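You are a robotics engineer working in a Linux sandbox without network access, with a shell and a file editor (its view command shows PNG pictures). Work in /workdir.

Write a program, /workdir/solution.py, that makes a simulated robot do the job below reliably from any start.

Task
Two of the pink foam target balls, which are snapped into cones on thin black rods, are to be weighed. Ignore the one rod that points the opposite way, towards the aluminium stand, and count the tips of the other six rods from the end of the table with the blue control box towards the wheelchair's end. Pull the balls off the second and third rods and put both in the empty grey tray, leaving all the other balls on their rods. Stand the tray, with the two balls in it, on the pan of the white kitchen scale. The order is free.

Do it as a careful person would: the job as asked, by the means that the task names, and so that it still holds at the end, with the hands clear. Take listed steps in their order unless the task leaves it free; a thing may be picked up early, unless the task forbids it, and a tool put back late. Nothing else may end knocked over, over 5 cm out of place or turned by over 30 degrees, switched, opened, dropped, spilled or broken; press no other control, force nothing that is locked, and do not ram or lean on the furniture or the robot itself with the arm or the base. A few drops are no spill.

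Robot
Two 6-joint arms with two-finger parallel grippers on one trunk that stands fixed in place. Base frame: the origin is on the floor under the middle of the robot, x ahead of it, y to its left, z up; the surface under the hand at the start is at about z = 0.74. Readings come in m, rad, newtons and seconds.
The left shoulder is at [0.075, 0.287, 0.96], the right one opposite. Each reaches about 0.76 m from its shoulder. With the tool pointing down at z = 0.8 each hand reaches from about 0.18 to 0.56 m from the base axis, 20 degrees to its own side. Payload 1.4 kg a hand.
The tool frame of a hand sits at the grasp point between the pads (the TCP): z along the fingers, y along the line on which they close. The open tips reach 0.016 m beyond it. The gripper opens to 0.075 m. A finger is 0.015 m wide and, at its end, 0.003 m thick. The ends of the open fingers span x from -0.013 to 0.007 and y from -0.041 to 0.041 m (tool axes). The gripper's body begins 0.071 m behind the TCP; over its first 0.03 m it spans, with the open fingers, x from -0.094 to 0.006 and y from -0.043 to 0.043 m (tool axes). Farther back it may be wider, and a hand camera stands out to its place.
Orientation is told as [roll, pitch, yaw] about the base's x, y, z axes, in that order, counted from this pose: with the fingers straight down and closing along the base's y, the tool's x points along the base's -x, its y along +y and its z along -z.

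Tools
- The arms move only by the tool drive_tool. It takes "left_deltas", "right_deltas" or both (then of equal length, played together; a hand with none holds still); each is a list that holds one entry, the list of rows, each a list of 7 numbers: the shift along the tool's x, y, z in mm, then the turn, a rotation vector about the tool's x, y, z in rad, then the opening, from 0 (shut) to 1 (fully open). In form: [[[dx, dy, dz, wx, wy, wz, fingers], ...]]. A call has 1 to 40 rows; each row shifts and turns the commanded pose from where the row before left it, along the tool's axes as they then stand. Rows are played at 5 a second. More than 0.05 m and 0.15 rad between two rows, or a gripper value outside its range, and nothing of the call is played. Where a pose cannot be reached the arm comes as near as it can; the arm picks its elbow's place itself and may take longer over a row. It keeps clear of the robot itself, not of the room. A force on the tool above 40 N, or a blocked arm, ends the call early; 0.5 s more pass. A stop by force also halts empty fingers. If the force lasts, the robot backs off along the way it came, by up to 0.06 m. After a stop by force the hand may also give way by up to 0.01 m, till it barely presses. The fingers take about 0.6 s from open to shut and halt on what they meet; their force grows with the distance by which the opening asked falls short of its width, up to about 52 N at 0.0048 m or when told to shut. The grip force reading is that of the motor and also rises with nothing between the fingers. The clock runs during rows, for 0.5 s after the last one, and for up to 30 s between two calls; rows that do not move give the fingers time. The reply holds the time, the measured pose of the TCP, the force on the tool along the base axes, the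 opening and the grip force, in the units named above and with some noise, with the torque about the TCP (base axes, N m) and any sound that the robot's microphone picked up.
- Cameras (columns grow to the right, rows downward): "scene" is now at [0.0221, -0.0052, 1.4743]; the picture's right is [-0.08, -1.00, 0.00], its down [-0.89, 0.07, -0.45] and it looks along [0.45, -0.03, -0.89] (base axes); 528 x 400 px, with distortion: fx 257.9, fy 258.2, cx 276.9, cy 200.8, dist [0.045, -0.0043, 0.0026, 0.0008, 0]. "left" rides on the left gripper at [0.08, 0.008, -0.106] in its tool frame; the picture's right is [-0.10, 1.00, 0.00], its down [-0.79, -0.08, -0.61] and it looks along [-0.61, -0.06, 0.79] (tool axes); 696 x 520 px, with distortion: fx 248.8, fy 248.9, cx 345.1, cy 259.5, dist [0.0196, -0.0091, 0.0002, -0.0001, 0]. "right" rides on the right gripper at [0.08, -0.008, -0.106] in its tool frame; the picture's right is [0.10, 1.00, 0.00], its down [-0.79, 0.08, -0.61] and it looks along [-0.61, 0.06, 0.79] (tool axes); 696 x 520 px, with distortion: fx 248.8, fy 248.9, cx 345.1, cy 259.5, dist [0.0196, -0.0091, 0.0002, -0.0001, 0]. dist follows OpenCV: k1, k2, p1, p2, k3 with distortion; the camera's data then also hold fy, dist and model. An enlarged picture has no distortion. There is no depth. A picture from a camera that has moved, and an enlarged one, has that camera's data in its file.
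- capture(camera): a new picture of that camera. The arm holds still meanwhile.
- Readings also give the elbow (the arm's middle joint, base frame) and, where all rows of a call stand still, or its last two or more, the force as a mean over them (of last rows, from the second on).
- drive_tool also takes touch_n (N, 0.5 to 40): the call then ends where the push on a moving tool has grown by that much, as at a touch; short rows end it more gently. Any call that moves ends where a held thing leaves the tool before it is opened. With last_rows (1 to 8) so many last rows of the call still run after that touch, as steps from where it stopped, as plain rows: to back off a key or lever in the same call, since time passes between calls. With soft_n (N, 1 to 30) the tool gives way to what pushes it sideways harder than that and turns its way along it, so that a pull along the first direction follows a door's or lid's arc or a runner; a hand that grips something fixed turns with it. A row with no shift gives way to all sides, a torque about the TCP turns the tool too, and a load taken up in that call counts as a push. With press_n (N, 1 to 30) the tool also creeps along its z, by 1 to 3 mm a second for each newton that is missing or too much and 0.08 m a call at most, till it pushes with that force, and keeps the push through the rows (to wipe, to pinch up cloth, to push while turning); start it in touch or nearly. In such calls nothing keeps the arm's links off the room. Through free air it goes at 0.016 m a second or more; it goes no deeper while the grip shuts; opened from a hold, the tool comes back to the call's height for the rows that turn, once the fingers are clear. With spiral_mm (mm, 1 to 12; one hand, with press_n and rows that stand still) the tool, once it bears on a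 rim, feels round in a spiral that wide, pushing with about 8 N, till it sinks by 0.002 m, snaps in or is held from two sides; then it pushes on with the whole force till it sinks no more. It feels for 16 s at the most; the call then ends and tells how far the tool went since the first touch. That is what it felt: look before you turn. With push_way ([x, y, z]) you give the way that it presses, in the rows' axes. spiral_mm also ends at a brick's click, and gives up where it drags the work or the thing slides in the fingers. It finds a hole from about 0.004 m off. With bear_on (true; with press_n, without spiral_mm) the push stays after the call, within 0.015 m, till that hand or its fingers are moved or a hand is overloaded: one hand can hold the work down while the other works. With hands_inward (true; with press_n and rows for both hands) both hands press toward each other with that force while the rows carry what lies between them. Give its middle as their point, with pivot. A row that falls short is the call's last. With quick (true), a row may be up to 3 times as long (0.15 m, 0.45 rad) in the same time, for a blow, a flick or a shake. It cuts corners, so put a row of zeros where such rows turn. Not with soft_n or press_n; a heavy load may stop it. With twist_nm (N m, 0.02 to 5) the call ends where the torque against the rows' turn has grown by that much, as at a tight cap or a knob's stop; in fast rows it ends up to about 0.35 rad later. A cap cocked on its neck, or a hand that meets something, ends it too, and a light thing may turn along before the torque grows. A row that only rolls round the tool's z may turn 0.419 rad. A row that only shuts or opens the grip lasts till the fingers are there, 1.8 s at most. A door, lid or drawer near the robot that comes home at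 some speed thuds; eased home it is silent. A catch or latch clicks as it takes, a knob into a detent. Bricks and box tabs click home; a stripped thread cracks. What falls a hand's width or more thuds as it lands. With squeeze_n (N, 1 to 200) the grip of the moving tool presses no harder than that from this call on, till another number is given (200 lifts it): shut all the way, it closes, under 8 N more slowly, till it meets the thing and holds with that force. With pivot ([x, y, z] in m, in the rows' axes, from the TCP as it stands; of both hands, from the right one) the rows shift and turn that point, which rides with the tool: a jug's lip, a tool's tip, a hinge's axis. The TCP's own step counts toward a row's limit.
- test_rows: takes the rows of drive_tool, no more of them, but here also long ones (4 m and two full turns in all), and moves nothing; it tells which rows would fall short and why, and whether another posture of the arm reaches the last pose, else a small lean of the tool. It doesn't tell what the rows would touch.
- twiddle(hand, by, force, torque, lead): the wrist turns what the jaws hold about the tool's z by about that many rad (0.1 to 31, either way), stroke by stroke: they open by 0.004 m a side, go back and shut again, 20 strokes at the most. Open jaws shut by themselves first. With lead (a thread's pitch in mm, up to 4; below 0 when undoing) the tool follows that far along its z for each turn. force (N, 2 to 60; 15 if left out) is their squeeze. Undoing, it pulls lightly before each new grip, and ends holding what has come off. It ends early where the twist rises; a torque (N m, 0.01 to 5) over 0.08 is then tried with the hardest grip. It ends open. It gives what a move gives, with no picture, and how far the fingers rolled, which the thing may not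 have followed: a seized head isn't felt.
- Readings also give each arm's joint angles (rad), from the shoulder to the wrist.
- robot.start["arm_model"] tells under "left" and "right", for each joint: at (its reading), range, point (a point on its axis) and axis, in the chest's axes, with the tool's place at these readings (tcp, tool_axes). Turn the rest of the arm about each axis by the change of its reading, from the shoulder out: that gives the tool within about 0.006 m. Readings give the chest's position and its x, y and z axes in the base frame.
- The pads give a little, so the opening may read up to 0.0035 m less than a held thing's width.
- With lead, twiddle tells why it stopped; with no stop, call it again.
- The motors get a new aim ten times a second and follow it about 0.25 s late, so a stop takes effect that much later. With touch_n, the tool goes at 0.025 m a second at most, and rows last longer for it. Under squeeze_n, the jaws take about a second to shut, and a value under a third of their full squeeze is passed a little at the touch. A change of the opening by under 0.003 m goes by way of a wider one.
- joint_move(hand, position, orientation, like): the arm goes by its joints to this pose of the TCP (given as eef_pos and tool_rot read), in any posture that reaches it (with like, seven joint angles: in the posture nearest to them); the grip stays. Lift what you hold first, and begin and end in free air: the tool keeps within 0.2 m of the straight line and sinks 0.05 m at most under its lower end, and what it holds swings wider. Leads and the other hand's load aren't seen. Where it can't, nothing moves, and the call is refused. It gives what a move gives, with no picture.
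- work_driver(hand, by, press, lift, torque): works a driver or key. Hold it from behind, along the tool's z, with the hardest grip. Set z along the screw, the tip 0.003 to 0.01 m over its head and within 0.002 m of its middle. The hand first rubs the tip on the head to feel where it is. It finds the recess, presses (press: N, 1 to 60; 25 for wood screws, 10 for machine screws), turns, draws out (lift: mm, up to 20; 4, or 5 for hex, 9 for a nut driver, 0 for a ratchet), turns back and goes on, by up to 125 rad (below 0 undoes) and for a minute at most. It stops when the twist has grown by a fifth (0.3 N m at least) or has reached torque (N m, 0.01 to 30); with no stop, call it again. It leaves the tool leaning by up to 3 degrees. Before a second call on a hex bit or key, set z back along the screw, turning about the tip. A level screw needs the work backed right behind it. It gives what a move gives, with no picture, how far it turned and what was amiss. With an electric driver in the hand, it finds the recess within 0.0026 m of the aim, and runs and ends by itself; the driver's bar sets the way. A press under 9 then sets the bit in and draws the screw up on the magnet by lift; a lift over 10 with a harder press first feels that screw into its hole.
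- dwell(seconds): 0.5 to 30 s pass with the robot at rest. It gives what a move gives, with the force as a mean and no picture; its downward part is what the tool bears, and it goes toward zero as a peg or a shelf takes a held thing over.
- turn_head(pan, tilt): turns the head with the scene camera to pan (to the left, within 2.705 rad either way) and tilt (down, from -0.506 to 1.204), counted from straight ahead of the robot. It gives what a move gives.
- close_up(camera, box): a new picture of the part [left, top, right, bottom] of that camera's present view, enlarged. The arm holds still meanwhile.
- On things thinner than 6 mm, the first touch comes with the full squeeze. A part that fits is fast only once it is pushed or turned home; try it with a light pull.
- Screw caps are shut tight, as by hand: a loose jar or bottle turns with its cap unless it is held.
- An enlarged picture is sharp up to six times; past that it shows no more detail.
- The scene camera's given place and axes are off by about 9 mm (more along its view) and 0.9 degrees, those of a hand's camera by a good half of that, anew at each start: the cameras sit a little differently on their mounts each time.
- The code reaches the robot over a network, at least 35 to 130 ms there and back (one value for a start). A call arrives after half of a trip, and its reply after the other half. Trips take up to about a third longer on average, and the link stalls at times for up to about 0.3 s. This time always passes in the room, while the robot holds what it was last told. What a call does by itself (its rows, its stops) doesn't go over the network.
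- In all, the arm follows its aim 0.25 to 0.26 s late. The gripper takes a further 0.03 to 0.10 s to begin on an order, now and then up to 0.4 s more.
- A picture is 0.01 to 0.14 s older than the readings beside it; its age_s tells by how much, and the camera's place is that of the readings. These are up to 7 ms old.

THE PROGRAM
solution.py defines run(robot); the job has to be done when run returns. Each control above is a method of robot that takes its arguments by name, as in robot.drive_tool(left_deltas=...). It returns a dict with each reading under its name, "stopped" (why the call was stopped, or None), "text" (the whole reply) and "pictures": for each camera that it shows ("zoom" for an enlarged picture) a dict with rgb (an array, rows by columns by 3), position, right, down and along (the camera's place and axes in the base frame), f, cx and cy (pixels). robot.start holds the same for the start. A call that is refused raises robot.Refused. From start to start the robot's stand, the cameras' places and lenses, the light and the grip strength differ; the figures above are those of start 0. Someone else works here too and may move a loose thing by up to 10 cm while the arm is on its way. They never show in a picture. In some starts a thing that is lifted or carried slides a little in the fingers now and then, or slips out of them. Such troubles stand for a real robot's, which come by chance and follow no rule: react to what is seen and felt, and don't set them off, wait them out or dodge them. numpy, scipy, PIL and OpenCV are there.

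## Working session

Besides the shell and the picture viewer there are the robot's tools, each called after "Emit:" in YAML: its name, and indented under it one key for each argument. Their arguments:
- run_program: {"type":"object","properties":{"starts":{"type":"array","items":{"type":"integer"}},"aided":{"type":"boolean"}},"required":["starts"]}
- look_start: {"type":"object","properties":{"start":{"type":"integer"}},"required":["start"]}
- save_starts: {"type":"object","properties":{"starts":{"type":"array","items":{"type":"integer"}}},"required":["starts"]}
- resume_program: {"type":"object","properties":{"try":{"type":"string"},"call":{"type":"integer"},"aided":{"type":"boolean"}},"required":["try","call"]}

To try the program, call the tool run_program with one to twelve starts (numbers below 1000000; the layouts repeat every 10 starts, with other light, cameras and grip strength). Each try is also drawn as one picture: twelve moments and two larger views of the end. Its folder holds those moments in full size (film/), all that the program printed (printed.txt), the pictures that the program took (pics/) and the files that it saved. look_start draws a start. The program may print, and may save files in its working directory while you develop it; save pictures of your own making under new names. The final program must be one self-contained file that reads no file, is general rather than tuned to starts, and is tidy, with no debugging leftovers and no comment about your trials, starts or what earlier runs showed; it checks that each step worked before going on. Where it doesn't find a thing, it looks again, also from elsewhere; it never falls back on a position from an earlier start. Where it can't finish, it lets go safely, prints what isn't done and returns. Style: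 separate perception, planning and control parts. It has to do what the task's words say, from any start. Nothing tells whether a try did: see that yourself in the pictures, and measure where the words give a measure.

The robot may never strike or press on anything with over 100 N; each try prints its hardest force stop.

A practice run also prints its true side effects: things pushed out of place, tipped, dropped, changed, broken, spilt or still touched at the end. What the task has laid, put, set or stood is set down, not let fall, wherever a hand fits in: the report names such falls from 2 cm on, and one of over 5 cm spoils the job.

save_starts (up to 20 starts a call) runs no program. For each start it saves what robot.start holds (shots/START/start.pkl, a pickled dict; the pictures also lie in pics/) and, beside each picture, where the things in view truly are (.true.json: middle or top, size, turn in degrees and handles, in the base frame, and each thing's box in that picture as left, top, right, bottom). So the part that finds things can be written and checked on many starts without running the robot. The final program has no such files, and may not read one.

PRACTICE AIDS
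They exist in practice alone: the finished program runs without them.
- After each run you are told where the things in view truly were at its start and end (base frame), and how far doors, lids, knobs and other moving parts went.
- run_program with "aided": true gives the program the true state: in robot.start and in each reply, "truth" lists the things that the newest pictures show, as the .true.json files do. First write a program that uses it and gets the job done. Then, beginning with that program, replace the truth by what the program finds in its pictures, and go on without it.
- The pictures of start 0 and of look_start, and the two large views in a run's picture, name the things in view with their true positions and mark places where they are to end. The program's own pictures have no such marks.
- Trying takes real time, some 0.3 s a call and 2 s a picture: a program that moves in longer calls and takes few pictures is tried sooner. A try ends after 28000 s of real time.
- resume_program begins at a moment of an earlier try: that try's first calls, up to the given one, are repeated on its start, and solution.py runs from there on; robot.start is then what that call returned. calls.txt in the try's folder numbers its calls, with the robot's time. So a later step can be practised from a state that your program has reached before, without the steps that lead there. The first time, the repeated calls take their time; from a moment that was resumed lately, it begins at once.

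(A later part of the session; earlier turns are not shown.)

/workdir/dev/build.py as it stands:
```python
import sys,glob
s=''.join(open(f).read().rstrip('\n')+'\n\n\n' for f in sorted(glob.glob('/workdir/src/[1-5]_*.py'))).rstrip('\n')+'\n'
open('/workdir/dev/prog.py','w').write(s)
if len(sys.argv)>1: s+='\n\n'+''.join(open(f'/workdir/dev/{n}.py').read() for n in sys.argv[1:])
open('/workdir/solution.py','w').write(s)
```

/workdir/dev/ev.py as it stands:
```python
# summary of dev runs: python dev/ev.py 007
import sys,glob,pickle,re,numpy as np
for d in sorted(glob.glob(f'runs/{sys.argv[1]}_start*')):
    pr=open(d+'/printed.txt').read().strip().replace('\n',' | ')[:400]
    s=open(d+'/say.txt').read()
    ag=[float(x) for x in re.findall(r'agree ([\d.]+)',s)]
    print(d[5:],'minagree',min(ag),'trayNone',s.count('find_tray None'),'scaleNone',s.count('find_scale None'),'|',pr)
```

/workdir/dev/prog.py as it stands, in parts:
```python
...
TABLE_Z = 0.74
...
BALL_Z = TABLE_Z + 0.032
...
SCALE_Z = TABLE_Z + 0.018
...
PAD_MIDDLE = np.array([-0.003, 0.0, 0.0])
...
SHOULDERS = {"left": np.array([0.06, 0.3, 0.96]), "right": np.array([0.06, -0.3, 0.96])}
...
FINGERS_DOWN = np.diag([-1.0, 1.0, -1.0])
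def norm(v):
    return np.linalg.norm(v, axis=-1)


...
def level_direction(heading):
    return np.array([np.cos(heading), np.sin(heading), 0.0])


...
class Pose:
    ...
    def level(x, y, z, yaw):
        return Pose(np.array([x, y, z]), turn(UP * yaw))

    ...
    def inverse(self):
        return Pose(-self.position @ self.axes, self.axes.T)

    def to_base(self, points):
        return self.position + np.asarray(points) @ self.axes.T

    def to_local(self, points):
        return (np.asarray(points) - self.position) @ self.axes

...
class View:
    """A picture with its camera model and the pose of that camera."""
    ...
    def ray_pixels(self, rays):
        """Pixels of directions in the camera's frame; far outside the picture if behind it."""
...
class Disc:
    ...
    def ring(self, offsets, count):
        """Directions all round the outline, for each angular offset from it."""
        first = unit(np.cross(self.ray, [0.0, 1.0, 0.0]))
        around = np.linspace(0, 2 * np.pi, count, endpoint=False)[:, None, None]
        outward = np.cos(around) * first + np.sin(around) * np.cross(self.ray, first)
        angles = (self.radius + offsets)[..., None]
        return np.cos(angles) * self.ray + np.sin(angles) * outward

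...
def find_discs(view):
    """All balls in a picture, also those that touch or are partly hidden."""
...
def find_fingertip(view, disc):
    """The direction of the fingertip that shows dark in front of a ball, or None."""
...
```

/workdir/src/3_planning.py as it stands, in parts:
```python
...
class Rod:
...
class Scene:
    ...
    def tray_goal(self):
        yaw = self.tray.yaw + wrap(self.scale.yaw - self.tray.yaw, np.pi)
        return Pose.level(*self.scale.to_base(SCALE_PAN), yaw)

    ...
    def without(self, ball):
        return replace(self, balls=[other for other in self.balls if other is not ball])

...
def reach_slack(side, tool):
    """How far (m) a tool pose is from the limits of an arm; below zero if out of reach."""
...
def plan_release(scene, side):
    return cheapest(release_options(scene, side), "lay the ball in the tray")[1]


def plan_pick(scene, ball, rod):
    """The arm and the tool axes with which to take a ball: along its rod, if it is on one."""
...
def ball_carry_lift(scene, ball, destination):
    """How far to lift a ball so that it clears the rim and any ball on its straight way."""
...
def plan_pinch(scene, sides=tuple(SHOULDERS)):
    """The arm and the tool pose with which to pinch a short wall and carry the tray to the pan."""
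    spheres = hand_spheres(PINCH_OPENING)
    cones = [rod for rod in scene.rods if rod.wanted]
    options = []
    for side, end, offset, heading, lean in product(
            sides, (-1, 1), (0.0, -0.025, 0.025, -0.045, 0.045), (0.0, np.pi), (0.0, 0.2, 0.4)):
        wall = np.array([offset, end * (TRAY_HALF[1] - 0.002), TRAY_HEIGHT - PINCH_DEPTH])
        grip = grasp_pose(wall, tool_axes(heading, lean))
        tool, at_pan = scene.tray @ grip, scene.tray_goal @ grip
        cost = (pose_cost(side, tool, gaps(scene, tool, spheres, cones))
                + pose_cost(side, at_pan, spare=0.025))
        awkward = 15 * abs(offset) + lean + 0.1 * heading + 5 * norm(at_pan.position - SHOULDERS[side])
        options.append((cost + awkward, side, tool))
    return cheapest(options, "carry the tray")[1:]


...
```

```bash
cd /workdir && python - <<'E'
p='src/3_planning.py'; s=open(p).read()
s=s.replace('''        awkward = 15 * abs(offset) + lean + 0.1 * heading + 5 * norm(at_pan.position - SHOULDERS[side])
        options.append((cost + awkward, side, tool))
''','''        awkward = 15 * abs(offset) + lean + 0.1 * heading
        options.append((cost + awkward + 5 * norm(at_pan.position - SHOULDERS[side]), side, tool))
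''')
open(p,'w').write(s)
E
python dev/build.py trace
cat > dev/lint.py <<'E'
import ast,re,builtins
s=open('dev/prog.py').read(); t=ast.parse(s)
used=[n.id for n in ast.walk(t) if isinstance(n,ast.Name) and isinstance(n.ctx,ast.Load)]+[n.attr for n in ast.walk(t) if isinstance(n,ast.Attribute) and isinstance(n.ctx,ast.Load)]
defs=[n.name for n in ast.walk(t) if isinstance(n,(ast.FunctionDef,ast.ClassDef))]+[n.id for n in ast.walk(t) if isinstance(n,ast.Name) and isinstance(n.ctx,ast.Store)]+[n.attr for n in ast.walk(t) if isinstance(n,ast.Attribute) and isinstance(n.ctx,ast.Store)]+[(a.asname or a.name) for n in ast.walk(t) if isinstance(n,(ast.Import,ast.ImportFrom)) for a in n.names]+[a.arg for a in ast.walk(t) if isinstance(a,ast.arg)]+[n.name for n in ast.walk(t) if isinstance(n,ast.ExceptHandler)]
print('unused',{d for d in defs if d not in used and not d.startswith('_')})
print('undefined',{n.id for n in ast.walk(t) if isinstance(n,ast.Name) and n.id not in defs and not hasattr(builtins,n.id)})
for f in ast.walk(t):
    if isinstance(f,ast.FunctionDef):
        l={n.id for n in ast.walk(f) if isinstance(n,ast.Name) and isinstance(n.ctx,ast.Load)}
        u={n.id for n in ast.walk(f) if isinstance(n,ast.Name) and isinstance(n.ctx,ast.Store)}|{a.arg for a in f.args.args}
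        if u-l-{'_'}: print(f.name,u-l-{'_'})
print('long',[i+1 for i,l in enumerate(s.split('\n')) if len(l)>100], 'lines',s.count('\n'))
E
python dev/lint.py
cat > dev/t12.py <<'E'
import sys,time
sys.path.insert(0,'dev')
from prog import *
np.set_printoptions(precision=0,suppress=True,linewidth=170)
def hl(ax):
    e=Rotation.from_matrix(ax@FINGERS_DOWN).as_euler('xyz'); return f"h{np.degrees(e[2]):.0f} l{-e[1]:.2f}"
for off in ((0,0),(0.05,0),(0,0.05)):
  o=np.array([*off,0]); print('layout',off)
  for what,ang in [(None,0)]+[(w,a) for w in('tray','scale') for a in range(0,360,45)]:
    d=0.1*level_direction(np.radians(ang))
    tray=Pose.level(*(o+[0.3,-0.13,TABLE_Z]+d*(what=='tray')),0); scale=Pose.level(*(o+[0.278,0.17,SCALE_Z]+d*(what=='scale')),0)
    seats=[o+[x,y,BALL_Z] for x,y in ((0.691,0.163),(0.526,0.049),(0.558,-0.142),(0.515,-0.338),(0.70,-0.363),(0.52,-0.427))]
    rods=[Rod(s,{1:0.0,2:0.26}.get(i)) for i,s in enumerate(seats)]
    sc=Scene(tray,scale,rods,list(seats)); out=f'{what} {ang}: '
    try:
        for b,r in sc.balls_to_fetch:
            side,ax=plan_pick(sc,b,r); rel=plan_release(sc.without(b),side)
            out+=f"{side[0]} {hl(ax)} rel {sc.tray.to_local(rel.position)[:2]*1000} {hl(rel.axes)} lift {ball_carry_lift(sc.without(b),b,rel.position):.3f} | "
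            sc=replace(sc.without(b),balls=sc.without(b).balls+[rel.to_base(PAD_MIDDLE)])
        side,tool=plan_pinch(sc); out+=f"pinch {side[0]} {sc.tray.to_local(tool.position)[:2]*1000} {hl(tool.axes)} slack {reach_slack(side,tool):.3f} {reach_slack(side,sc.tray_goal@sc.tray.inverse()@tool):.3f}"
    except Setback as e: out+=repr(e)
    print('  ',out)
E
python dev/t12.py
```

```text
unused {'SCALE_OUTLINE'}
undefined set()
long [] lines 1387
layout (0, 0)
   None 0: l h0 l0.55 rel [-1. 43.] h-61 l0.15 lift 0.048 | r h15 l0.55 rel [-27. -42.] h35 l0.15 lift 0.048 | pinch l [ 22. 108.] h0 l-0.00 slack 0.078 0.133
   tray 0: l h0 l0.55 rel [-27.  42.] h-52 l0.40 lift 0.048 | r h15 l0.55 rel [ 22. -41.] h27 l0.15 lift 0.048 | pinch l [ -3. 108.] h0 l-0.00 slack 0.024 0.109
   tray 45: l h0 l0.55 rel [-27.  42.] h-49 l0.15 lift 0.048 | r h15 l0.55 rel [ 22. -41.] h23 l0.15 lift 0.048 | pinch l [ -3. 108.] h0 l-0.00 slack 0.090 0.109
   tray 90: l h0 l0.55 rel [-27.  42.] h-54 l0.15 lift 0.048 | r h15 l0.55 rel [ -1. -43.] h78 l0.15 lift 0.048 | pinch l [ -48. -108.] h0 l0.20 slack 0.046 0.104
   tray 135: l h0 l0.55 rel [-1. 43.] h-65 l0.15 lift 0.048 | r h15 l0.55 rel [-27. -42.] h55 l0.15 lift 0.048 | pinch l [ 22. 108.] h0 l-0.00 slack 0.108 0.133
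   tray 180: l h0 l0.55 rel [-1. 43.] h-72 l0.15 lift 0.048 | r h15 l0.55 rel [ 22. -40.] h-9 l0.15 lift 0.048 | pinch l [ 22. 108.] h0 l-0.00 slack 0.090 0.133
   tray 225: l h0 l0.55 rel [-27.  42.] h-56 l0.15 lift 0.048 | r h15 l0.55 rel [ 22. -41.] h15 l0.15 lift 0.048 | pinch l [ -3. 108.] h0 l-0.00 slack 0.077 0.109
   tray 270: l h0 l0.55 rel [-27.  42.] h-51 l0.40 lift 0.048 | r h15 l0.55 rel [ 22. -41.] h16 l0.15 lift 0.048 | pinch l [ -3. 108.] h0 l0.20 slack 0.040 0.063
   tray 315: l h0 l0.55 rel [-26.  42.] h-58 l0.40 lift 0.048 | r h15 l0.55 rel [ 22. -41.] h18 l0.15 lift 0.048 | pinch l [ -3. 108.] h0 l0.20 slack 0.026 0.063
   scale 0: l h0 l0.55 rel [-1. 43.] h-61 l0.15 lift 0.048 | r h15 l0.55 rel [-27. -42.] h35 l0.15 lift 0.048 | pinch l [ 22. 108.] h0 l-0.00 slack 0.078 0.114
   scale 45: l h0 l0.55 rel [-1. 43.] h-61 l0.15 lift 0.048 | r h15 l0.55 rel [-27. -42.] h35 l0.15 lift 0.048 | pinch l [ 22. 108.] h0 l-0.00 slack 0.078 0.141
   scale 90: l h0 l0.55 rel [-1. 43.] h-61 l0.15 lift 0.048 | r h15 l0.55 rel [-27. -42.] h35 l0.15 lift 0.048 | pinch l [ 22. 108.] h0 l-0.00 slack 0.078 0.142
   scale 135: l h0 l0.55 rel [-1. 43.] h-61 l0.15 lift 0.048 | r h15 l0.55 rel [-27. -42.] h35 l0.15 lift 0.048 | pinch l [ 22. 108.] h0 l-0.00 slack 0.078 0.069
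   scale 180: l h0 l0.55 rel [-1. 43.] h-61 l0.15 lift 0.048 | r h15 l0.55 rel [-27. -42.] h35 l0.15 lift 0.048 | pinch l [ 42. 108.] h0 l-0.00 slack 0.064 0.056
   scale 225: l h0 l0.55 rel [-1. 43.] h-61 l0.15 lift 0.048 | r h15 l0.55 rel [-27. -42.] h35 l0.15 lift 0.048 | pinch l [ 22. 108.] h0 l-0.00 slack 0.078 0.081
   scale 270: l h0 l0.55 rel [-1. 43.] h-61 l0.15 lift 0.048 | r h15 l0.55 rel [-27. -42.] h35 l0.15 lift 0.048 | pinch r [  -3. -108.] h0 l-0.00 slack 0.112 0.115
   scale 315: l h0 l0.55 rel [-1. 43.] h-61 l0.15 lift 0.048 | r h15 l0.55 rel [-27. -42.] h35 l0.15 lift 0.048 | pinch r [  -3. -108.] h0 l-0.00 slack 0.112 0.065
layout (0.05, 0)
   None 0: l h0 l0.55 rel [-27.  42.] h-56 l0.15 lift 0.048 | r h15 l0.55 rel [ 22. -41.] h15 l0.15 lift 0.048 | pinch l [ -3. 108.] h0 l-0.00 slack 0.060 0.157
   tray 0: l h0 l0.55 rel [-27.  42.] h-48 l0.40 lift 0.048 | r h15 l0.55 rel [ 22. -41.] h24 l0.15 lift 0.048 | pinch l [ -3. 108.] h0 l0.20 slack 0.022 0.111
   tray 45: l h0 l0.55 rel [-27.  42.] h-45 l0.15 lift 0.048 | r h15 l0.55 rel [ 22. -41.] h19 l0.15 lift 0.048 | pinch l [ -3. 108.] h0 l-0.00 slack 0.048 0.157
   tray 90: l h0 l0.55 rel [-27.  42.] h-49 l0.15 lift 0.048 | r h15 l0.55 rel [ 22. -41.] h28 l0.15 lift 0.048 | pinch l [ -28. -108.] h0 l0.40 slack 0.038 0.115
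   tray 135: l h0 l0.55 rel [-2. 43.] h-59 l0.15 lift 0.048 | r h15 l0.55 rel [-27. -42.] h48 l0.15 lift 0.048 | pinch l [ 22. 108.] h0 l-0.00 slack 0.118 0.163
   tray 180: l h0 l0.55 rel [-1. 43.] h-66 l0.15 lift 0.048 | r h15 l0.55 rel [-27. -42.] h42 l0.15 lift 0.048 | pinch l [ 22. 108.] h0 l-0.00 slack 0.100 0.163
   tray 225: l h0 l0.55 rel [-1. 43.] h-66 l0.40 lift 0.048 | r h15 l0.55 rel [-27. -42.] h39 l0.15 lift 0.048 | pinch l [ 22. 108.] h0 l-0.00 slack 0.037 0.163
   tray 270: l h0 l0.55 rel [-1. 42.] h-61 l0.65 lift 0.048 | r h15 l0.55 rel [-27. -42.] h44 l0.15 lift 0.048 | pinch l [-48. 108.] h0 l0.20 slack 0.038 0.068
   tray 315: l h0 l0.55 rel [-26.  42.] h-54 l0.65 lift 0.048 | r h15 l0.55 rel [ 22. -41.] h15 l0.15 lift 0.048 | pinch l [ -3. 108.] h0 l0.40 slack 0.026 0.063
   scale 0: l h0 l0.70 rel [-27.  42.] h-56 l0.15 lift 0.048 | r h15 l0.55 rel [ 22. -41.] h15 l0.15 lift 0.048 | pinch l [ -3. 108.] h0 l-0.00 slack 0.060 0.090
   scale 45: l h0 l0.55 rel [-27.  42.] h-56 l0.15 lift 0.048 | r h15 l0.55 rel [ 22. -41.] h15 l0.15 lift 0.048 | pinch l [ -3. 108.] h0 l-0.00 slack 0.060 0.116
   scale 90: l h0 l0.55 rel [-27.  42.] h-56 l0.15 lift 0.048 | r h15 l0.55 rel [ 22. -41.] h15 l0.15 lift 0.048 | pinch l [ -3. 108.] h0 l-0.00 slack 0.060 0.165
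   scale 135: l h0 l0.55 rel [-27.  42.] h-56 l0.15 lift 0.048 | r h15 l0.55 rel [ 22. -41.] h15 l0.15 lift 0.048 | pinch l [ -3. 108.] h0 l-0.00 slack 0.060 0.092
   scale 180: l h0 l0.55 rel [-27.  42.] h-56 l0.15 lift 0.048 | r h15 l0.55 rel [ 22. -41.] h15 l0.15 lift 0.048 | pinch l [ -3. 108.] h0 l-0.00 slack 0.060 0.061
   scale 225: l h0 l0.55 rel [-27.  42.] h-56 l0.15 lift 0.048 | r h15 l0.55 rel [ 22. -41.] h15 l0.15 lift 0.048 | pinch l [ -3. 108.] h0 l-0.00 slack 0.060 0.103
   scale 270: l h0 l0.55 rel [-27.  42.] h-56 l0.15 lift 0.048 | r h15 l0.55 rel [ 22. -41.] h15 l0.15 lift 0.048 | pinch r [ -28. -108.] h0 l0.20 slack 0.091 0.114
   scale 315: l h0 l0.55 rel [-27.  42.] h-56 l0.15 lift 0.048 | r h15 l0.55 rel [ 22. -41.] h15 l0.15 lift 0.048 | pinch l [ -3. 108.] h0 l-0.00 slack 0.060 0.109
layout (0, 0.05)
   None 0: l h0 l0.55 rel [-2. 43.] h-58 l0.15 lift 0.048 | r h15 l0.55 rel [-27. -42.] h43 l0.15 lift 0.048 | pinch l [ 22. 108.] h0 l-0.00 slack 0.112 0.133
   tray 0: l h0 l0.55 rel [-27.  42.] h-48 l0.15 lift 0.048 | r h15 l0.55 rel [ 22. -41.] h18 l0.15 lift 0.048 | pinch l [ -3. 108.] h0 l-0.00 slack 0.054 0.109
   tray 45: l h0 l0.55 rel [-27.  42.] h-45 l0.15 lift 0.048 | r h15 l0.55 rel [ 22. -41.] h28 l0.15 lift 0.048 | pinch l [ -3. 108.] h0 l-0.00 slack 0.117 0.109
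   tray 90: l h0 l0.55 rel [-27.  42.] h-49 l0.15 lift 0.048 | r h15 l0.55 rel [-27. -42.] h53 l0.15 lift 0.048 | pinch l [  -3. -108.] h0 l-0.00 slack 0.043 0.131
   tray 135: l h0 l0.55 rel [-1. 43.] h-61 l0.15 lift 0.048 | r h15 l0.55 rel [ -1. -43.] h60 l0.15 lift 0.048 | pinch l [ 22. 108.] h0 l-0.00 slack 0.119 0.133
   tray 180: l h0 l0.55 rel [-1. 43.] h-70 l0.15 lift 0.048 | r h15 l0.55 rel [ -2. -43.] h58 l0.15 lift 0.048 | pinch l [ 22. 108.] h0 l-0.00 slack 0.098 0.133
   tray 225: l h0 l0.55 rel [-1. 43.] h-69 l0.15 lift 0.048 | r h15 l0.55 rel [ -2. -42.] h56 l0.15 lift 0.048 | pinch l [ 22. 108.] h0 l-0.00 slack 0.093 0.133
   tray 270: l h0 l0.55 rel [-1. 42.] h-63 l0.40 lift 0.048 | r h15 l0.55 rel [-27. -42.] h42 l0.15 lift 0.048 | pinch l [ 22. 108.] h0 l-0.00 slack 0.041 0.133
   tray 315: l h0 l0.55 rel [-2. 42.] h-55 l0.40 lift 0.048 | r h15 l0.40 rel [-27. -42.] h41 l0.15 lift 0.048 | pinch l [ 22. 108.] h0 l0.20 slack 0.047 0.088
   scale 0: l h0 l0.55 rel [-2. 43.] h-58 l0.15 lift 0.048 | r h15 l0.55 rel [-27. -42.] h43 l0.15 lift 0.048 | pinch l [ 22. 108.] h0 l-0.00 slack 0.112 0.114
   scale 45: l h0 l0.55 rel [-2. 43.] h-58 l0.15 lift 0.048 | r h15 l0.55 rel [-27. -42.] h43 l0.15 lift 0.048 | pinch l [ 22. 108.] h0 l-0.00 slack 0.112 0.131
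   scale 90: l h0 l0.55 rel [-2. 43.] h-58 l0.15 lift 0.048 | r h15 l0.55 rel [-27. -42.] h43 l0.15 lift 0.048 | pinch l [ 22. 108.] h0 l-0.00 slack 0.112 0.150
   scale 135: l h0 l0.55 rel [-2. 43.] h-58 l0.15 lift 0.048 | r h15 l0.55 rel [-27. -42.] h43 l0.15 lift 0.048 | pinch l [ 22. 108.] h0 l-0.00 slack 0.112 0.083
   scale 180: l h0 l0.55 rel [-2. 43.] h-58 l0.15 lift 0.048 | r h15 l0.55 rel [-27. -42.] h43 l0.15 lift 0.048 | pinch l [ 22. 108.] h0 l-0.00 slack 0.112 0.038
   scale 225: l h0 l0.55 rel [-2. 43.] h-58 l0.15 lift 0.048 | r h15 l0.55 rel [-27. -42.] h43 l0.15 lift 0.048 | pinch l [ 22. 108.] h0 l-0.00 slack 0.112 0.068
   scale 270: l h0 l0.55 rel [-2. 43.] h-58 l0.15 lift 0.048 | r h15 l0.55 rel [-27. -42.] h43 l0.15 lift 0.048 | pinch r [  -3. -108.] h0 l-0.00 slack 0.127 0.101
   scale 315: l h0 l0.55 rel [-2. 43.] h-58 l0.15 lift 0.048 | r h15 l0.55 rel [-27. -42.] h43 l0.15 lift 0.048 | pinch l [ 22. 108.] h0 l-0.00 slack 0.112 0.141
```

```bash
cd /workdir && sed -i '/^SCALE_OUTLINE/d' src/1_head.py && python dev/build.py trace && python dev/lint.py
```

```text
unused set()
undefined set()
long [] lines 1386
```

Emit:
run_program:
  starts: [3,5,6,8]
  aided: true

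```text
start 3: the program ran to its end; ended at 149 s after 141 calls; force stops 0; side effects: none; picture: runs/008_start3/film.png
truly, at the start (base frame, m): fifth target rod middle [0.617, -0.127, 0.774], turned to 0.0 degrees (shut 0.0, open 8.0); second target rod middle [0.602, 0.054, 0.774], turned to 0.0 degrees (shut 0.0, open 8.0); ball tray middle [0.3, -0.13, 0.757], turned 0.0 degrees; kitchen scale pan top [0.298, 0.17, 0.758], turned -90.0 degrees; kitchen scale middle [0.28, 0.17, 0.749], turned -90.0 degrees; kitchen scale tare button middle [0.194, 0.115, 0.759], slid to -0.0 (shut 0.0, open 0.002); foam ball middle [0.526, 0.049, 0.772], turned -87.0 degrees; foam ball middle [0.52, -0.427, 0.783], turned -57.0 degrees; foam ball middle [0.515, -0.338, 0.77], turned -53.0 degrees; sixth target rod middle [0.597, -0.377, 0.783], turned to 0.0 degrees (shut 0.0, open 8.0); foam ball middle [0.558, -0.142, 0.773], turned -75.0 degrees; foam ball middle [0.691, 0.163, 0.772], turned -83.0 degrees; fourth target rod middle [0.597, -0.277, 0.772], turned to 0.0 degrees (shut 0.0, open 8.0)
truly, at the end (base frame, m): fifth target rod middle [0.617, -0.127, 0.774], turned to -0.0 degrees (shut 0.0, open 8.0); second target rod middle [0.602, 0.054, 0.773], turned to 0.0 degrees (shut 0.0, open 8.0); ball tray middle [0.302, 0.167, 0.775], turned 0.0 degrees; kitchen scale pan top [0.298, 0.17, 0.758], turned -90.0 degrees; foam ball middle [0.298, 0.208, 0.793], turned -153.0 degrees; foam ball middle [0.52, -0.427, 0.783], turned -57.0 degrees; kitchen scale middle [0.28, 0.17, 0.749], turned -90.0 degrees; foam ball middle [0.273, 0.126, 0.794], turned -61.0 degrees; foam ball middle [0.515, -0.338, 0.77], turned -53.0 degrees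; tumbler middle [0.495, 0.58, 0.786], turned -90.0 degrees; kitchen scale tare button middle [0.194, 0.115, 0.759], slid to -0.0 (shut 0.0, open 0.002); sixth target rod middle [0.597, -0.377, 0.783], turned to 0.0 degrees (shut 0.0, open 8.0); lid middle [0.63, 0.58, 0.9], turned -60.0 degrees; fourth target rod middle [0.597, -0.277, 0.772], turned to 0.0 degrees (shut 0.0, open 8.0)
truly, parts that move: fifth target rod turns from 0 (shut) to 8 (open) degrees: 0 at the start, 0 to 0.2 on the way, -0 at the end; second target rod turns from 0 (shut) to 8 (open) degrees: 0 at the start, -0.4 to 0 on the way, 0 at the end; kitchen scale tare button slides from 0 (shut) to 2 (open) mm: -0 at the start, -0 to -0 on the way, -0 at the end; sixth target rod turns from 0 (shut) to 8 (open) degrees: 0 at the start, 0 to 0 on the way, 0 at the end; fourth target rod turns from 0 (shut) to 8 (open) degrees: 0 at the start, 0 to 0 on the way, 0 at the end; first target rod turns from 0 (shut) to 8 (open) degrees: -0 at the start, -0 to -0 on the way, -0 at the end; fifth servo bracket turns from -1 (shut) to 90 (open) degrees: -1.4 at the start, -1.5 to -1.4 on the way, -1.4 at the end; second servo bracket turns from -1 (shut) to 90 (open) degrees: -1.2 at the start, -1.4 to 0.1 on the way, -1.4 at the end
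Done.

start 5: the program ran to its end; ended at 161 s after 145 calls; force stops 0; side effects: none; picture: runs/008_start5/film.png
truly, at the start (base frame, m): fifth target rod middle [0.617, -0.077, 0.774], turned to 0.0 degrees (shut 0.0, open 8.0); second target rod middle [0.602, 0.104, 0.774], turned to 0.0 degrees (shut 0.0, open 8.0); ball tray middle [0.3, -0.08, 0.757], turned 0.0 degrees; kitchen scale pan top [0.298, 0.22, 0.758], turned -90.0 degrees; kitchen scale middle [0.28, 0.22, 0.749], turned -90.0 degrees; kitchen scale tare button middle [0.194, 0.165, 0.759], slid to -0.0 (shut 0.0, open 0.002); foam ball middle [0.526, 0.099, 0.772], turned -87.0 degrees; foam ball middle [0.558, -0.092, 0.773], turned -75.0 degrees; foam ball middle [0.515, -0.288, 0.77], turned -53.0 degrees; fourth target rod middle [0.597, -0.227, 0.772], turned to 0.0 degrees (shut 0.0, open 8.0); foam ball middle [0.52, -0.377, 0.783], turned -57.0 degrees; sixth target rod middle [0.597, -0.327, 0.783], turned to 0.0 degrees (shut 0.0, open 8.0); foam ball middle [0.691, 0.213, 0.772], turned -83.0 degrees
truly, at the end (base frame, m): fifth target rod middle [0.617, -0.077, 0.774], turned to -0.0 degrees (shut 0.0, open 8.0); second target rod middle [0.602, 0.104, 0.777], turned to -0.0 degrees (shut 0.0, open 8.0); ball tray middle [0.305, 0.217, 0.775], turned 0.0 degrees; kitchen scale pan top [0.298, 0.22, 0.758], turned -90.0 degrees; foam ball middle [0.301, 0.259, 0.793], turned -149.0 degrees; kitchen scale middle [0.28, 0.22, 0.749], turned -90.0 degrees; foam ball middle [0.277, 0.175, 0.794], turned -51.0 degrees; kitchen scale tare button middle [0.194, 0.165, 0.759], slid to -0.0 (shut 0.0, open 0.002); foam ball middle [0.52, -0.377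, 0.783], turned -57.0 degrees; foam ball middle [0.515, -0.288, 0.77], turned -53.0 degrees; tumbler middle [0.495, 0.63, 0.786], turned -90.0 degrees; sixth target rod middle [0.597, -0.327, 0.783], turned to 0.0 degrees (shut 0.0, open 8.0); lid middle [0.63, 0.63, 0.9], turned -60.0 degrees
truly, parts that move: fifth target rod turns from 0 (shut) to 8 (open) degrees: 0 at the start, 0 to 0 on the way, -0 at the end; second target rod turns from 0 (shut) to 8 (open) degrees: 0 at the start, 0 to 0 on the way, -0 at the end; kitchen scale tare button slides from 0 (shut) to 2 (open) mm: -0 at the start, -0 to -0 on the way, -0 at the end; fourth target rod turns from 0 (shut) to 8 (open) degrees: 0 at the start, 0 to 0 on the way, 0 at the end; sixth target rod turns from 0 (shut) to 8 (open) degrees: 0 at the start, 0 to 0 on the way, 0 at the end; first target rod turns from 0 (shut) to 8 (open) degrees: -0 at the start, -0 to -0 on the way, -0 at the end; fifth servo bracket turns from -1 (shut) to 90 (open) degrees: -1.4 at the start, -1.5 to -1.4 on the way, -1.4 at the end; second servo bracket turns from -1 (shut) to 90 (open) degrees: -1.2 at the start, -1.6 to -0.4 on the way, -0.4 at the end
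Done.

start 6: the program ran to its end; ended at 148 s after 145 calls; force stops 0; side effects: none; picture: runs/008_start6/film.png
truly, at the start (base frame, m): fifth target rod middle [0.617, -0.127, 0.774], turned to 0.0 degrees (shut 0.0, open 8.0); second target rod middle [0.602, 0.054, 0.774], turned to 0.0 degrees (shut 0.0, open 8.0); ball tray middle [0.3, -0.13, 0.757], turned 0.0 degrees; kitchen scale pan top [0.298, 0.17, 0.758], turned -90.0 degrees; kitchen scale middle [0.28, 0.17, 0.749], turned -90.0 degrees; kitchen scale tare button middle [0.194, 0.115, 0.759], slid to -0.0 (shut 0.0, open 0.002); foam ball middle [0.526, 0.049, 0.772], turned -87.0 degrees; foam ball middle [0.558, -0.142, 0.773], turned -75.0 degrees; foam ball middle [0.515, -0.338, 0.77], turned -53.0 degrees; fourth target rod middle [0.597, -0.277, 0.772], turned to 0.0 degrees (shut 0.0, open 8.0); foam ball middle [0.52, -0.427, 0.783], turned -57.0 degrees; foam ball middle [0.691, 0.163, 0.772], turned -83.0 degrees; sixth target rod middle [0.597, -0.377, 0.783], turned to 0.0 degrees (shut 0.0, open 8.0)
truly, at the end (base frame, m): fifth target rod middle [0.617, -0.127, 0.774], turned to 0.0 degrees (shut 0.0, open 8.0); second target rod middle [0.602, 0.054, 0.776], turned to 0.0 degrees (shut 0.0, open 8.0); ball tray middle [0.305, 0.169, 0.775], turned 0.0 degrees; kitchen scale pan top [0.298, 0.17, 0.758], turned -90.0 degrees; foam ball middle [0.303, 0.212, 0.793], turned -152.0 degrees; foam ball middle [0.52, -0.427, 0.783], turned -57.0 degrees; kitchen scale middle [0.28, 0.17, 0.749], turned -90.0 degrees; foam ball middle [0.278, 0.128, 0.794], turned -61.0 degrees; foam ball middle [0.515, -0.338, 0.77], turned -53.0 degrees; tumbler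 middle [0.495, 0.58, 0.786], turned -90.0 degrees; kitchen scale tare button middle [0.194, 0.115, 0.759], slid to -0.0 (shut 0.0, open 0.002); sixth target rod middle [0.597, -0.377, 0.783], turned to 0.0 degrees (shut 0.0, open 8.0); lid middle [0.63, 0.58, 0.9], turned -60.0 degrees; fourth target rod middle [0.597, -0.277, 0.772], turned to 0.0 degrees (shut 0.0, open 8.0)
truly, parts that move: fifth target rod turns from 0 (shut) to 8 (open) degrees: 0 at the start, 0 to 0.1 on the way, 0 at the end; second target rod turns from 0 (shut) to 8 (open) degrees: 0 at the start, -0.4 to 0 on the way, 0 at the end; kitchen scale tare button slides from 0 (shut) to 2 (open) mm: -0 at the start, -0 to -0 on the way, -0 at the end; fourth target rod turns from 0 (shut) to 8 (open) degrees: 0 at the start, 0 to 0 on the way, 0 at the end; sixth target rod turns from 0 (shut) to 8 (open) degrees: 0 at the start, 0 to 0 on the way, 0 at the end; first target rod turns from 0 (shut) to 8 (open) degrees: -0 at the start, -0 to -0 on the way, -0 at the end; fifth servo bracket turns from -1 (shut) to 90 (open) degrees: -1.4 at the start, -1.5 to -1.4 on the way, -1.4 at the end; second servo bracket turns from -1 (shut) to 90 (open) degrees: -1.2 at the start, -1.4 to -0.7 on the way, -0.7 at the end
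Done.

start 8: the program ran to its end; ended at 162 s after 162 calls; force stops 0; side effects: none; picture: runs/008_start8/film.png
truly, at the start (base frame, m): fifth target rod middle [0.617, -0.077, 0.774], turned to 0.0 degrees (shut 0.0, open 8.0); second target rod middle [0.602, 0.104, 0.774], turned to 0.0 degrees (shut 0.0, open 8.0); ball tray middle [0.3, -0.08, 0.757], turned 0.0 degrees; kitchen scale pan top [0.298, 0.22, 0.758], turned -90.0 degrees; kitchen scale middle [0.28, 0.22, 0.749], turned -90.0 degrees; kitchen scale tare button middle [0.194, 0.165, 0.759], slid to -0.0 (shut 0.0, open 0.002); foam ball middle [0.52, -0.377, 0.783], turned -57.0 degrees; foam ball middle [0.515, -0.288, 0.77], turned -53.0 degrees; foam ball middle [0.526, 0.099, 0.772], turned -87.0 degrees; sixth target rod middle [0.597, -0.326, 0.783], turned to 0.0 degrees (shut 0.0, open 8.0); fourth target rod middle [0.597, -0.227, 0.772], turned to 0.0 degrees (shut 0.0, open 8.0)
truly, at the end (base frame, m): fifth target rod middle [0.617, -0.077, 0.774], turned to 0.0 degrees (shut 0.0, open 8.0); second target rod middle [0.602, 0.104, 0.772], turned to -0.0 degrees (shut 0.0, open 8.0); ball tray middle [0.301, 0.222, 0.775], turned 0.0 degrees; foam ball middle [0.3, 0.265, 0.793], turned -148.0 degrees; foam ball middle [0.273, 0.184, 0.794], turned -52.0 degrees; kitchen scale middle [0.28, 0.22, 0.749], turned -90.0 degrees; foam ball middle [0.52, -0.377, 0.783], turned -57.0 degrees; kitchen scale tare button middle [0.194, 0.165, 0.759], slid to -0.0 (shut 0.0, open 0.002); foam ball middle [0.515, -0.288, 0.77], turned -53.0 degrees; tumbler middle [0.495, 0.63, 0.786], turned -90.0 degrees; sixth target rod middle [0.597, -0.326, 0.783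], turned to 0.0 degrees (shut 0.0, open 8.0); lid middle [0.63, 0.63, 0.9], turned -60.0 degrees
truly, parts that move: fifth target rod turns from 0 (shut) to 8 (open) degrees: 0 at the start, 0 to 0.1 on the way, 0 at the end; second target rod turns from 0 (shut) to 8 (open) degrees: 0 at the start, -0.8 to 0 on the way, -0 at the end; kitchen scale tare button slides from 0 (shut) to 2 (open) mm: -0 at the start, -0 to -0 on the way, -0 at the end; sixth target rod turns from 0 (shut) to 8 (open) degrees: 0 at the start, 0 to 0 on the way, 0 at the end; fourth target rod turns from 0 (shut) to 8 (open) degrees: 0 at the start, 0 to 0 on the way, 0 at the end; first target rod turns from 0 (shut) to 8 (open) degrees: -0 at the start, -0 to -0 on the way, -0 at the end; fifth servo bracket turns from -1 (shut) to 90 (open) degrees: -1.4 at the start, -1.4 to -1.4 on the way, -1.4 at the end; second servo bracket turns from -1 (shut) to 90 (open) degrees: -1.2 at the start, -1.4 to -1.2 on the way, -1.4 at the end
Setback: the fingertips do not show where they should.
Done.
```

View /workdir/runs/008_start5/film.png

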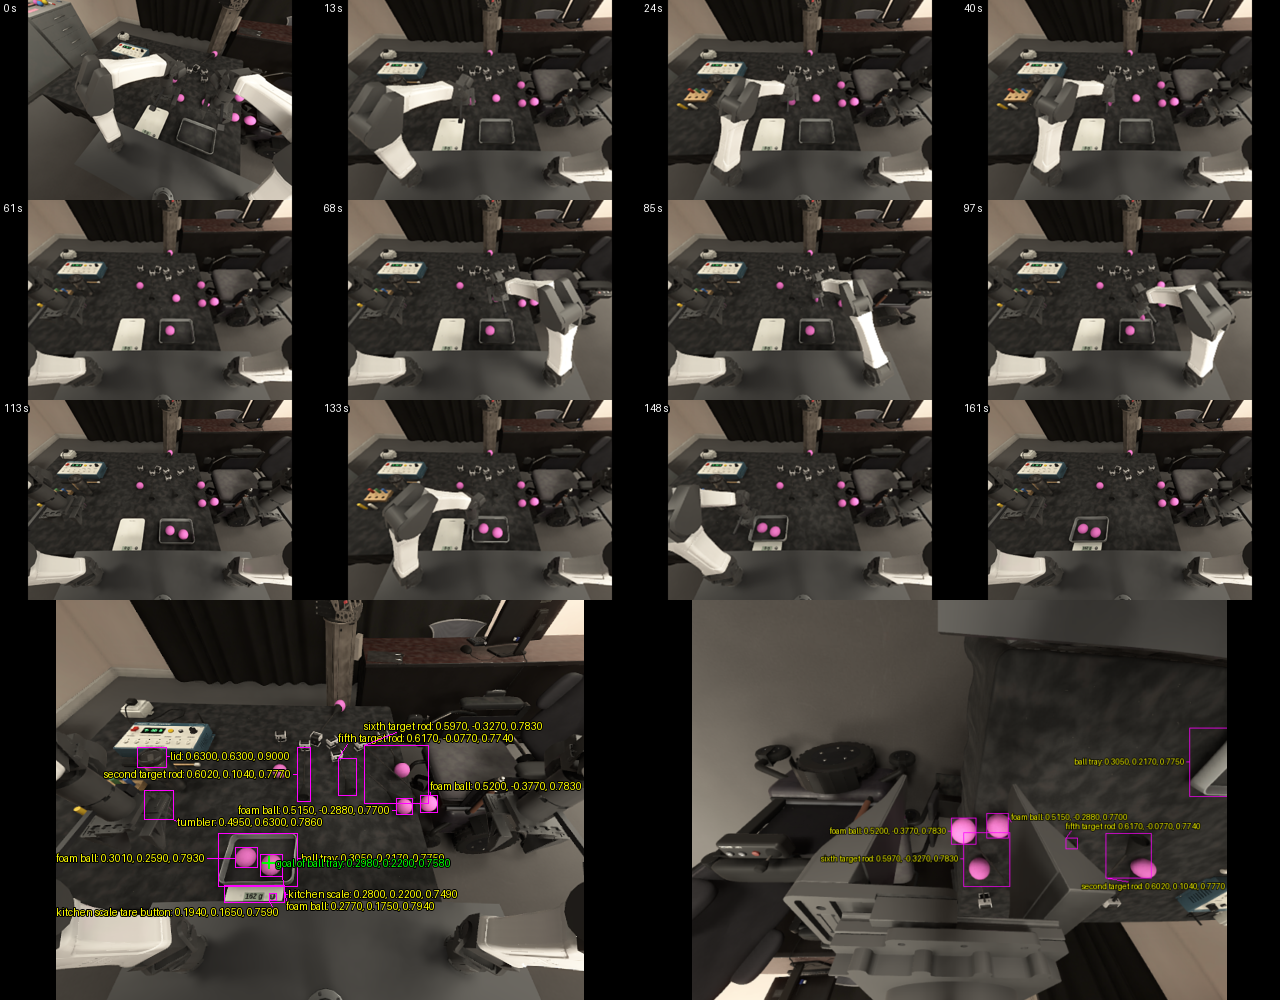

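```bash
cd /workdir && python dev/ev.py 008; sed -n '/plan_pinch/,$p' runs/008_start5/say.txt | cut -c1-170 | tail -62; grep -n -B12 -A3 '! measure_eye' runs/008_start8/say.txt | cut -c1-150; grep "eye" runs/00[78]_start*/say.txt | cut -c1-100
```

```text
008_start3 minagree 0.85 trayNone 0 scaleNone 1 | Done.
008_start5 minagree 0.85 trayNone 0 scaleNone 1 | Done.
008_start6 minagree 0.86 trayNone 0 scaleNone 1 | Done.
008_start8 minagree 0.86 trayNone 0 scaleNone 1 | Setback: the fingertips do not show where they should. | Done.
#105 t=120.3 l [294.8  26.7 832.6] rot [ 1.  -0.3 -2.2] F [ 2.4 -2.7 -1.2] w 30.0 g 0.0  
#106 t=121.1 l [296.7  24.5 837.6] rot [ 0.1 -1.1 -2.2] F [ 2.9 -3.5 -0.8] w 30.0 g 0.1  
#107 capture left 
   find_tray [294.3 -86.3 740.5] yaw -2.3 tilt 0.5 agree 0.99
#108 t=122.8 l [297.5  19.6 809.1] rot [-0.9 -2.1 -2.3] F [-0.3  0.5  0.7] w 30.0 g 0.1  
#109 t=123.6 l [295.8  21.2 804. ] rot [-0.7 -1.9 -2.4] F [-0.1  1.3  0.9] w 30.0 g 0.1  
#110 capture left 
   find_tray [293.2 -86.7 739.8] yaw -2.4 tilt 0.1 agree 1.00
#111 t=125.2 l [294.8  21.2 769.7] rot [-0.1 -1.2 -2.6] F [-1.2  1.2  1.6] w 30.0 g 0.2  
#112 capture left 
   find_tray [292.9 -87.  739.7] yaw -2.4 tilt 0.1 agree 0.98
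   home_in None
#113 t=126.5 l [294.6  21.  769.7] rot [-0.1 -1.2 -2.4] F [-0.7  0.2  2.8] w 2.5 g 57.9  
#114 t=127.3 l [294.6  20.9 769.7] rot [-0.1 -1.2 -2.4] F [-0.2  1.   1.8] w 2.5 g 58.3  
   grip None
#115 t=128.7 l [287.5  28.3 794.5] rot [ 1.4  0.4 -2.5] F [ 0.8  0.3 -4. ] w 2.5 g 58.0  
#116 t=129.7 l [292.3  24.  803. ] rot [ 0.9 -0.5 -2.4] F [-0.3  0.1 -3.5] w 2.5 g 58.3  
#117 t=130.6 l [295.1  21.7 806.9] rot [ 0.1 -1.3 -2.4] F [ 1.1 -1.6 -3. ] w 2.5 g 58.1  
   lift None
#118 close_up scene [('ball tray', (0.299, -0.08, 0.793), 0.0, 0), ('foam ball', (0.296, -0.038, 0.811), 0, 0), ('foam ball', (0.271, -0.122, 0.811), 0, 0)]
   find_tray [299.7 -65.5 775.7] yaw -0.7 tilt 1.2 agree 0.94
   find_scale [283.1 234.  758. ] yaw -0.2 tilt 0.0
#119 t=132.7 l [294.5  64.2 810.7] rot [-0.3 -2.  -2. ] F [ 2.4 -3.1 -2.1] w 2.5 g 58.6  
#120 t=134.3 l [295.1 111.8 809.8] rot [-0.7 -2.6 -1.9] F [ 1.7 -3.8 -1.8] w 2.5 g 58.1  
#121 close_up scene [('ball tray', (0.298, 0.007, 0.797), 0.0, 2), ('foam ball', (0.294, 0.049, 0.814), 0, 0), ('foam ball', (0.269, -0.034, 0.815), 0, 0)]
   find_tray [297.3  19.6 784. ] yaw -1.0 tilt 2.6 agree 0.98
   find_scale None
#122 t=136.2 l [297.2 151.4 810. ] rot [-0.1 -2.5 -1.6] F [ 3.5 -3.5 -2.3] w 2.5 g 58.1  
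#123 t=138.0 l [295.7 200.5 809.7] rot [ 1.6 -2.7 -1.3] F [ 3.8 -3.4 -2.6] w 2.5 g 58.0  
#124 close_up scene [('ball tray', (0.299, 0.094, 0.795), 0.0, 2), ('foam ball', (0.295, 0.135, 0.813), 0, 0), ('foam ball', (0.271, 0.051, 0.811), 0, 0)]
   find_tray [301.  107.2 778.8] yaw 0.3 tilt 1.8 agree 0.88
   find_scale [283.1 234.  758. ] yaw -0.2 tilt 0.0
#125 t=140.1 l [298.1 246.5 807.7] rot [ 1.2 -2.2 -1.5] F [ 2.4 -1.2 -3. ] w 2.5 g 58.3  
#126 t=141.8 l [298.6 292.2 808. ] rot [ 0.2 -1.6 -1.4] F [-1.4 -0.4 -2.9] w 2.6 g 58.2  
#127 close_up scene [('ball tray', (0.303, 0.182, 0.793), 0.0, 2), ('foam ball', (0.299, 0.224, 0.81), 0, 0), ('foam ball', (0.275, 0.141, 0.811), 0, 0)]
   find_tray [307.1 196.1 774.2] yaw -0.1 tilt 2.2 agree 0.87
   find_scale [283.1 234.  758. ] yaw -0.2 tilt 0.0
#128 t=144.0 l [296.7 327.2 814.3] rot [ 0.6 -0.2 -1.4] F [-1.6 -0.6 -2.4] w 2.6 g 58.1  
#129 close_up scene [('ball tray', (0.302, 0.216, 0.799), 0.0, 1), ('foam ball', (0.298, 0.258, 0.816), 0, 0), ('foam ball', (0.274, 0.174, 0.817), 0, 0)]
   find_tray [304.9 230.1 781. ] yaw 0.5 tilt 1.0 agree 0.85
   find_scale [283.1 234.  758. ] yaw -0.2 tilt 0.0
#130 t=145.8 l [297.1 327.3 812.9] rot [ 0.6 -0.2 -1.5] F [-1.8 -0.6 -0.5] w 2.6 g 58.2  
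#131 t=146.8 l [299.8 327.4 809.7] rot [ 0.7 -0.6 -1.5] F [ 0.5 -0.8 -0.3] w 2.6 g 58.0  
#132 t=147.8 l [300.5 327.9 806.1] rot [ 0.7 -0.6 -1.5] F [ 0.5 -1.1 -0.5] w 2.6 g 58.1  
#133 t=148.9 l [300.5 328.  801.7] rot [ 0.7 -0.6 -1.4] F [ 0.  -0.3  0. ] w 2.6 g 57.5  
#134 t=149.9 l [300.1 327.7 797.8] rot [ 0.7 -0.6 -1.4] F [ 0.9 -0.9 -0.2] w 2.6 g 58.1  
#135 t=150.9 l [301.  327.9 794. ] rot [ 0.7 -0.7 -1.4] F [3.1 0.5 1.1] w 2.6 g 57.7  
#136 t=151.9 l [301.  327.9 793.6] rot [ 0.7 -0.6 -1.4] F [ 0.6 -0.3  4. ] w 2.6 g 58.8  
#137 t=153.0 l [300.6 328.  793.2] rot [ 0.7 -0.5 -1.4] F [ 0.  -1.4  7.8] w 2.6 g 57.7  
#138 t=154.2 l [300.2 328.  793.7] rot [ 0.6 -0.4 -1.4] F [4.  0.2 1.4] w 2.6 g 58.0  
   lower None
#139 t=155.3 l [299.8 326.9 793.3] rot [ 0.2 -0.4 -1.4] F [-0.9 -1.3  1.9] w 29.6 g 0.1  
   release None
   stand_tray_on_scale None
#140 t=156.3 l [297.2 326.4 828.6] rot [ 0.2  0.2 -1.4] F [ 0.4 -0.3 -1.9] w 29.6 g 0.1  
#141 t=157.5 l [298.7 326.2 868.2] rot [ 0.   0.1 -1.5] F [-1.4 -0.6 -3. ] w 29.6 g 0.0  
#142 t=159.3 l [249.4 417.3 994.4] rot [-0.4 -0.6 -0.3] F [ 2.9 -0.5 -0.6] w 74.6 g 0.0  
#144 capture scene [('ball tray', (0.305, 0.217, 0.775), 0.0, 0), ('foam ball', (0.301, 0.259, 0.793), 0, 0), ('foam ball', (0.277, 0.175, 0.794), 0, 0)]
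#145 close_up scene 
   find_tray [307.8 230.8 757.8] yaw 0.2 tilt 0.5 agree 0.88
   find_scale [283.1 234.  758. ] yaw -0.2 tilt 0.0
   scene ('[307.8 230.8 758. ] yaw 0.2 tilt 0.0', '[283.1 234.  758. ] yaw -0.2 tilt 0.0', '([279.1 189.5 793.1], [303.8 273.  793.1], [ 511.6 -271.6  772. ], [ 525.7 -36
14-   plan_pick (left, M)
15-#9 t=9.4 l [422.9 105.2 882.7] rot [  0.  -31.    1.9] F [-4.8  5.5 -0.7] w 75.0 g 0.0  
16-#10 capture left [('foam ball', (0.526, 0.099, 0.772), 0, 0), ('foam ball', (0.558, -0.092, 0.773), 0, 0), ('foam ball', (0.691, 0.213, 0.772), 0, 
17-   sight_ball [523.9 109.8 749.2]
18-#11 t=10.7 l [444.  135.1 846.5] rot [  0.1 -31.6   2.2] F [-0.3 -1.6  1.1] w 75.0 g 0.0  
19-#12 t=11.8 l [458.3 169.  802. ] rot [  0.2 -31.6   2.1] F [-1.4 -0.3  3.2] w 75.0 g 0.1  
20-#13 capture left 
21-#14 close_up left 
22-#15 t=13.2 l [457.2 113.9 800.1] rot [ -0.4 -31.1   1.6] F [-2.3  3.3  1.2] w 75.0 g 0.0  
23-#16 t=14.6 l [458.2  52.3 799.8] rot [ -0.4 -30.7   1.9] F [-5.   4.8  0.8] w 75.0 g 0.0  
24-#17 capture left 
25-#18 close_up left 
26:   ! measure_eye Setback('the fingertips do not show where they should')
27-   ! fetch_ball Setback('the fingertips do not show where they should')
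28-#19 t=15.7 l [456.   53.1 823.7] rot [  0.5 -29.6   1.5] F [ 0.4  1.  -2.8] w 75.0 g 0.1  
29-#20 t=16.9 l [458.6  52.5 866.3] rot [ -0.7 -30.9   2.1] F [ 1.9 -1.8 -2.7] w 75.0 g 0.1  
runs/007_start3/say.txt:   eye [ 78.3   8.7 -96.4]
runs/007_start3/say.txt:   eye [  74.7    3.  -106.2]
runs/007_start4/say.txt:   eye [  81.9   10.1 -106.3]
runs/007_start4/say.txt:   eye [ 74.9  -7.2 -96.8]
runs/007_start5/say.txt:   eye [  79.7   10.7 -103.8]
runs/007_start5/say.txt:   eye [ 77.7  -9.  -99.4]
runs/007_start6/say.txt:   eye [  85.8    6.6 -111.8]
runs/007_start6/say.txt:   eye [  79.9   -9.  -107.8]
runs/007_start7/say.txt:   eye [  86.    15.9 -112.7]
runs/007_start7/say.txt:   eye [  78.8   -5.2 -105.3]
runs/007_start8/say.txt:   eye [  73.6    6.9 -106.5]
runs/007_start8/say.txt:   eye [  78.8   -8.  -105.1]
runs/008_start3/say.txt:   eye [ 78.2   8.7 -96.4]
runs/008_start3/say.txt:   eye [  74.7    3.  -106.2]
runs/008_start5/say.txt:   eye [  79.7   10.7 -103.8]
runs/008_start5/say.txt:   eye [ 77.8  -9.  -99.5]
runs/008_start6/say.txt:   eye [  85.8    6.5 -111.8]
runs/008_start6/say.txt:   eye [  79.8   -9.  -107.8]
runs/008_start8/say.txt:   ! measure_eye Setback('the fingertips do not show where they should')
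runs/008_start8/say.txt:   eye [  73.8    7.1 -106.9]
runs/008_start8/say.txt:   eye [  78.8   -8.  -105.1]
```

```bash
cd /workdir && cat > dev/t13.py <<'E'
import sys,pickle,glob
sys.path.insert(0,'dev')
from prog import *
np.set_printoptions(precision=1,suppress=True,linewidth=170)
d=sys.argv[1]; lg=pickle.load(open(f'runs/{d}/log.pkl','rb')); ims=[]
class R: start=lg[0][2]
for i,(n,k,o) in enumerate(lg):
    if n=='close_up' and k['camera']!='scene':
        v=View(o['pictures']['zoom']); ds=sorted(find_discs(v),key=lambda d:-d.radius); r=find_fingertip(v,ds[0]) if ds else None
        im=np.ascontiguousarray(((np.asarray(o['pictures']['zoom']['rgb'])/255)**.6*255).astype(np.uint8)[:,:,::-1])
        if r is not None: cv2.drawMarker(im,tuple(int(x) for x in v.ray_pixels(r)),(0,255,0),0,20,1)
        if ds:
            for p in v.ray_pixels(ds[0].ring(np.zeros(1),40))[:,0]: cv2.circle(im,tuple(int(x) for x in p),2,(0,255,255),-1)
        print(i,k['camera'],None if r is None else r*1000); ims.append(cv2.resize(im,(696,520)))
cv2.imwrite('dev/m.png',np.vstack([np.hstack(ims[j:j+2]) for j in range(0,min(4,len(ims)//2*2),2)]))
E
python dev/t13.py 008_start8
```

```text
14 left [-265.  -116.3  957.2]
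18 left [ 267.4 -194.   943.9]
30 left [-265.1 -116.3  957.2]
34 left [ 266.1 -184.9  946. ]
76 right [-262.3 -137.6  955.1]
80 right [268.5 -95.  958.6]
```

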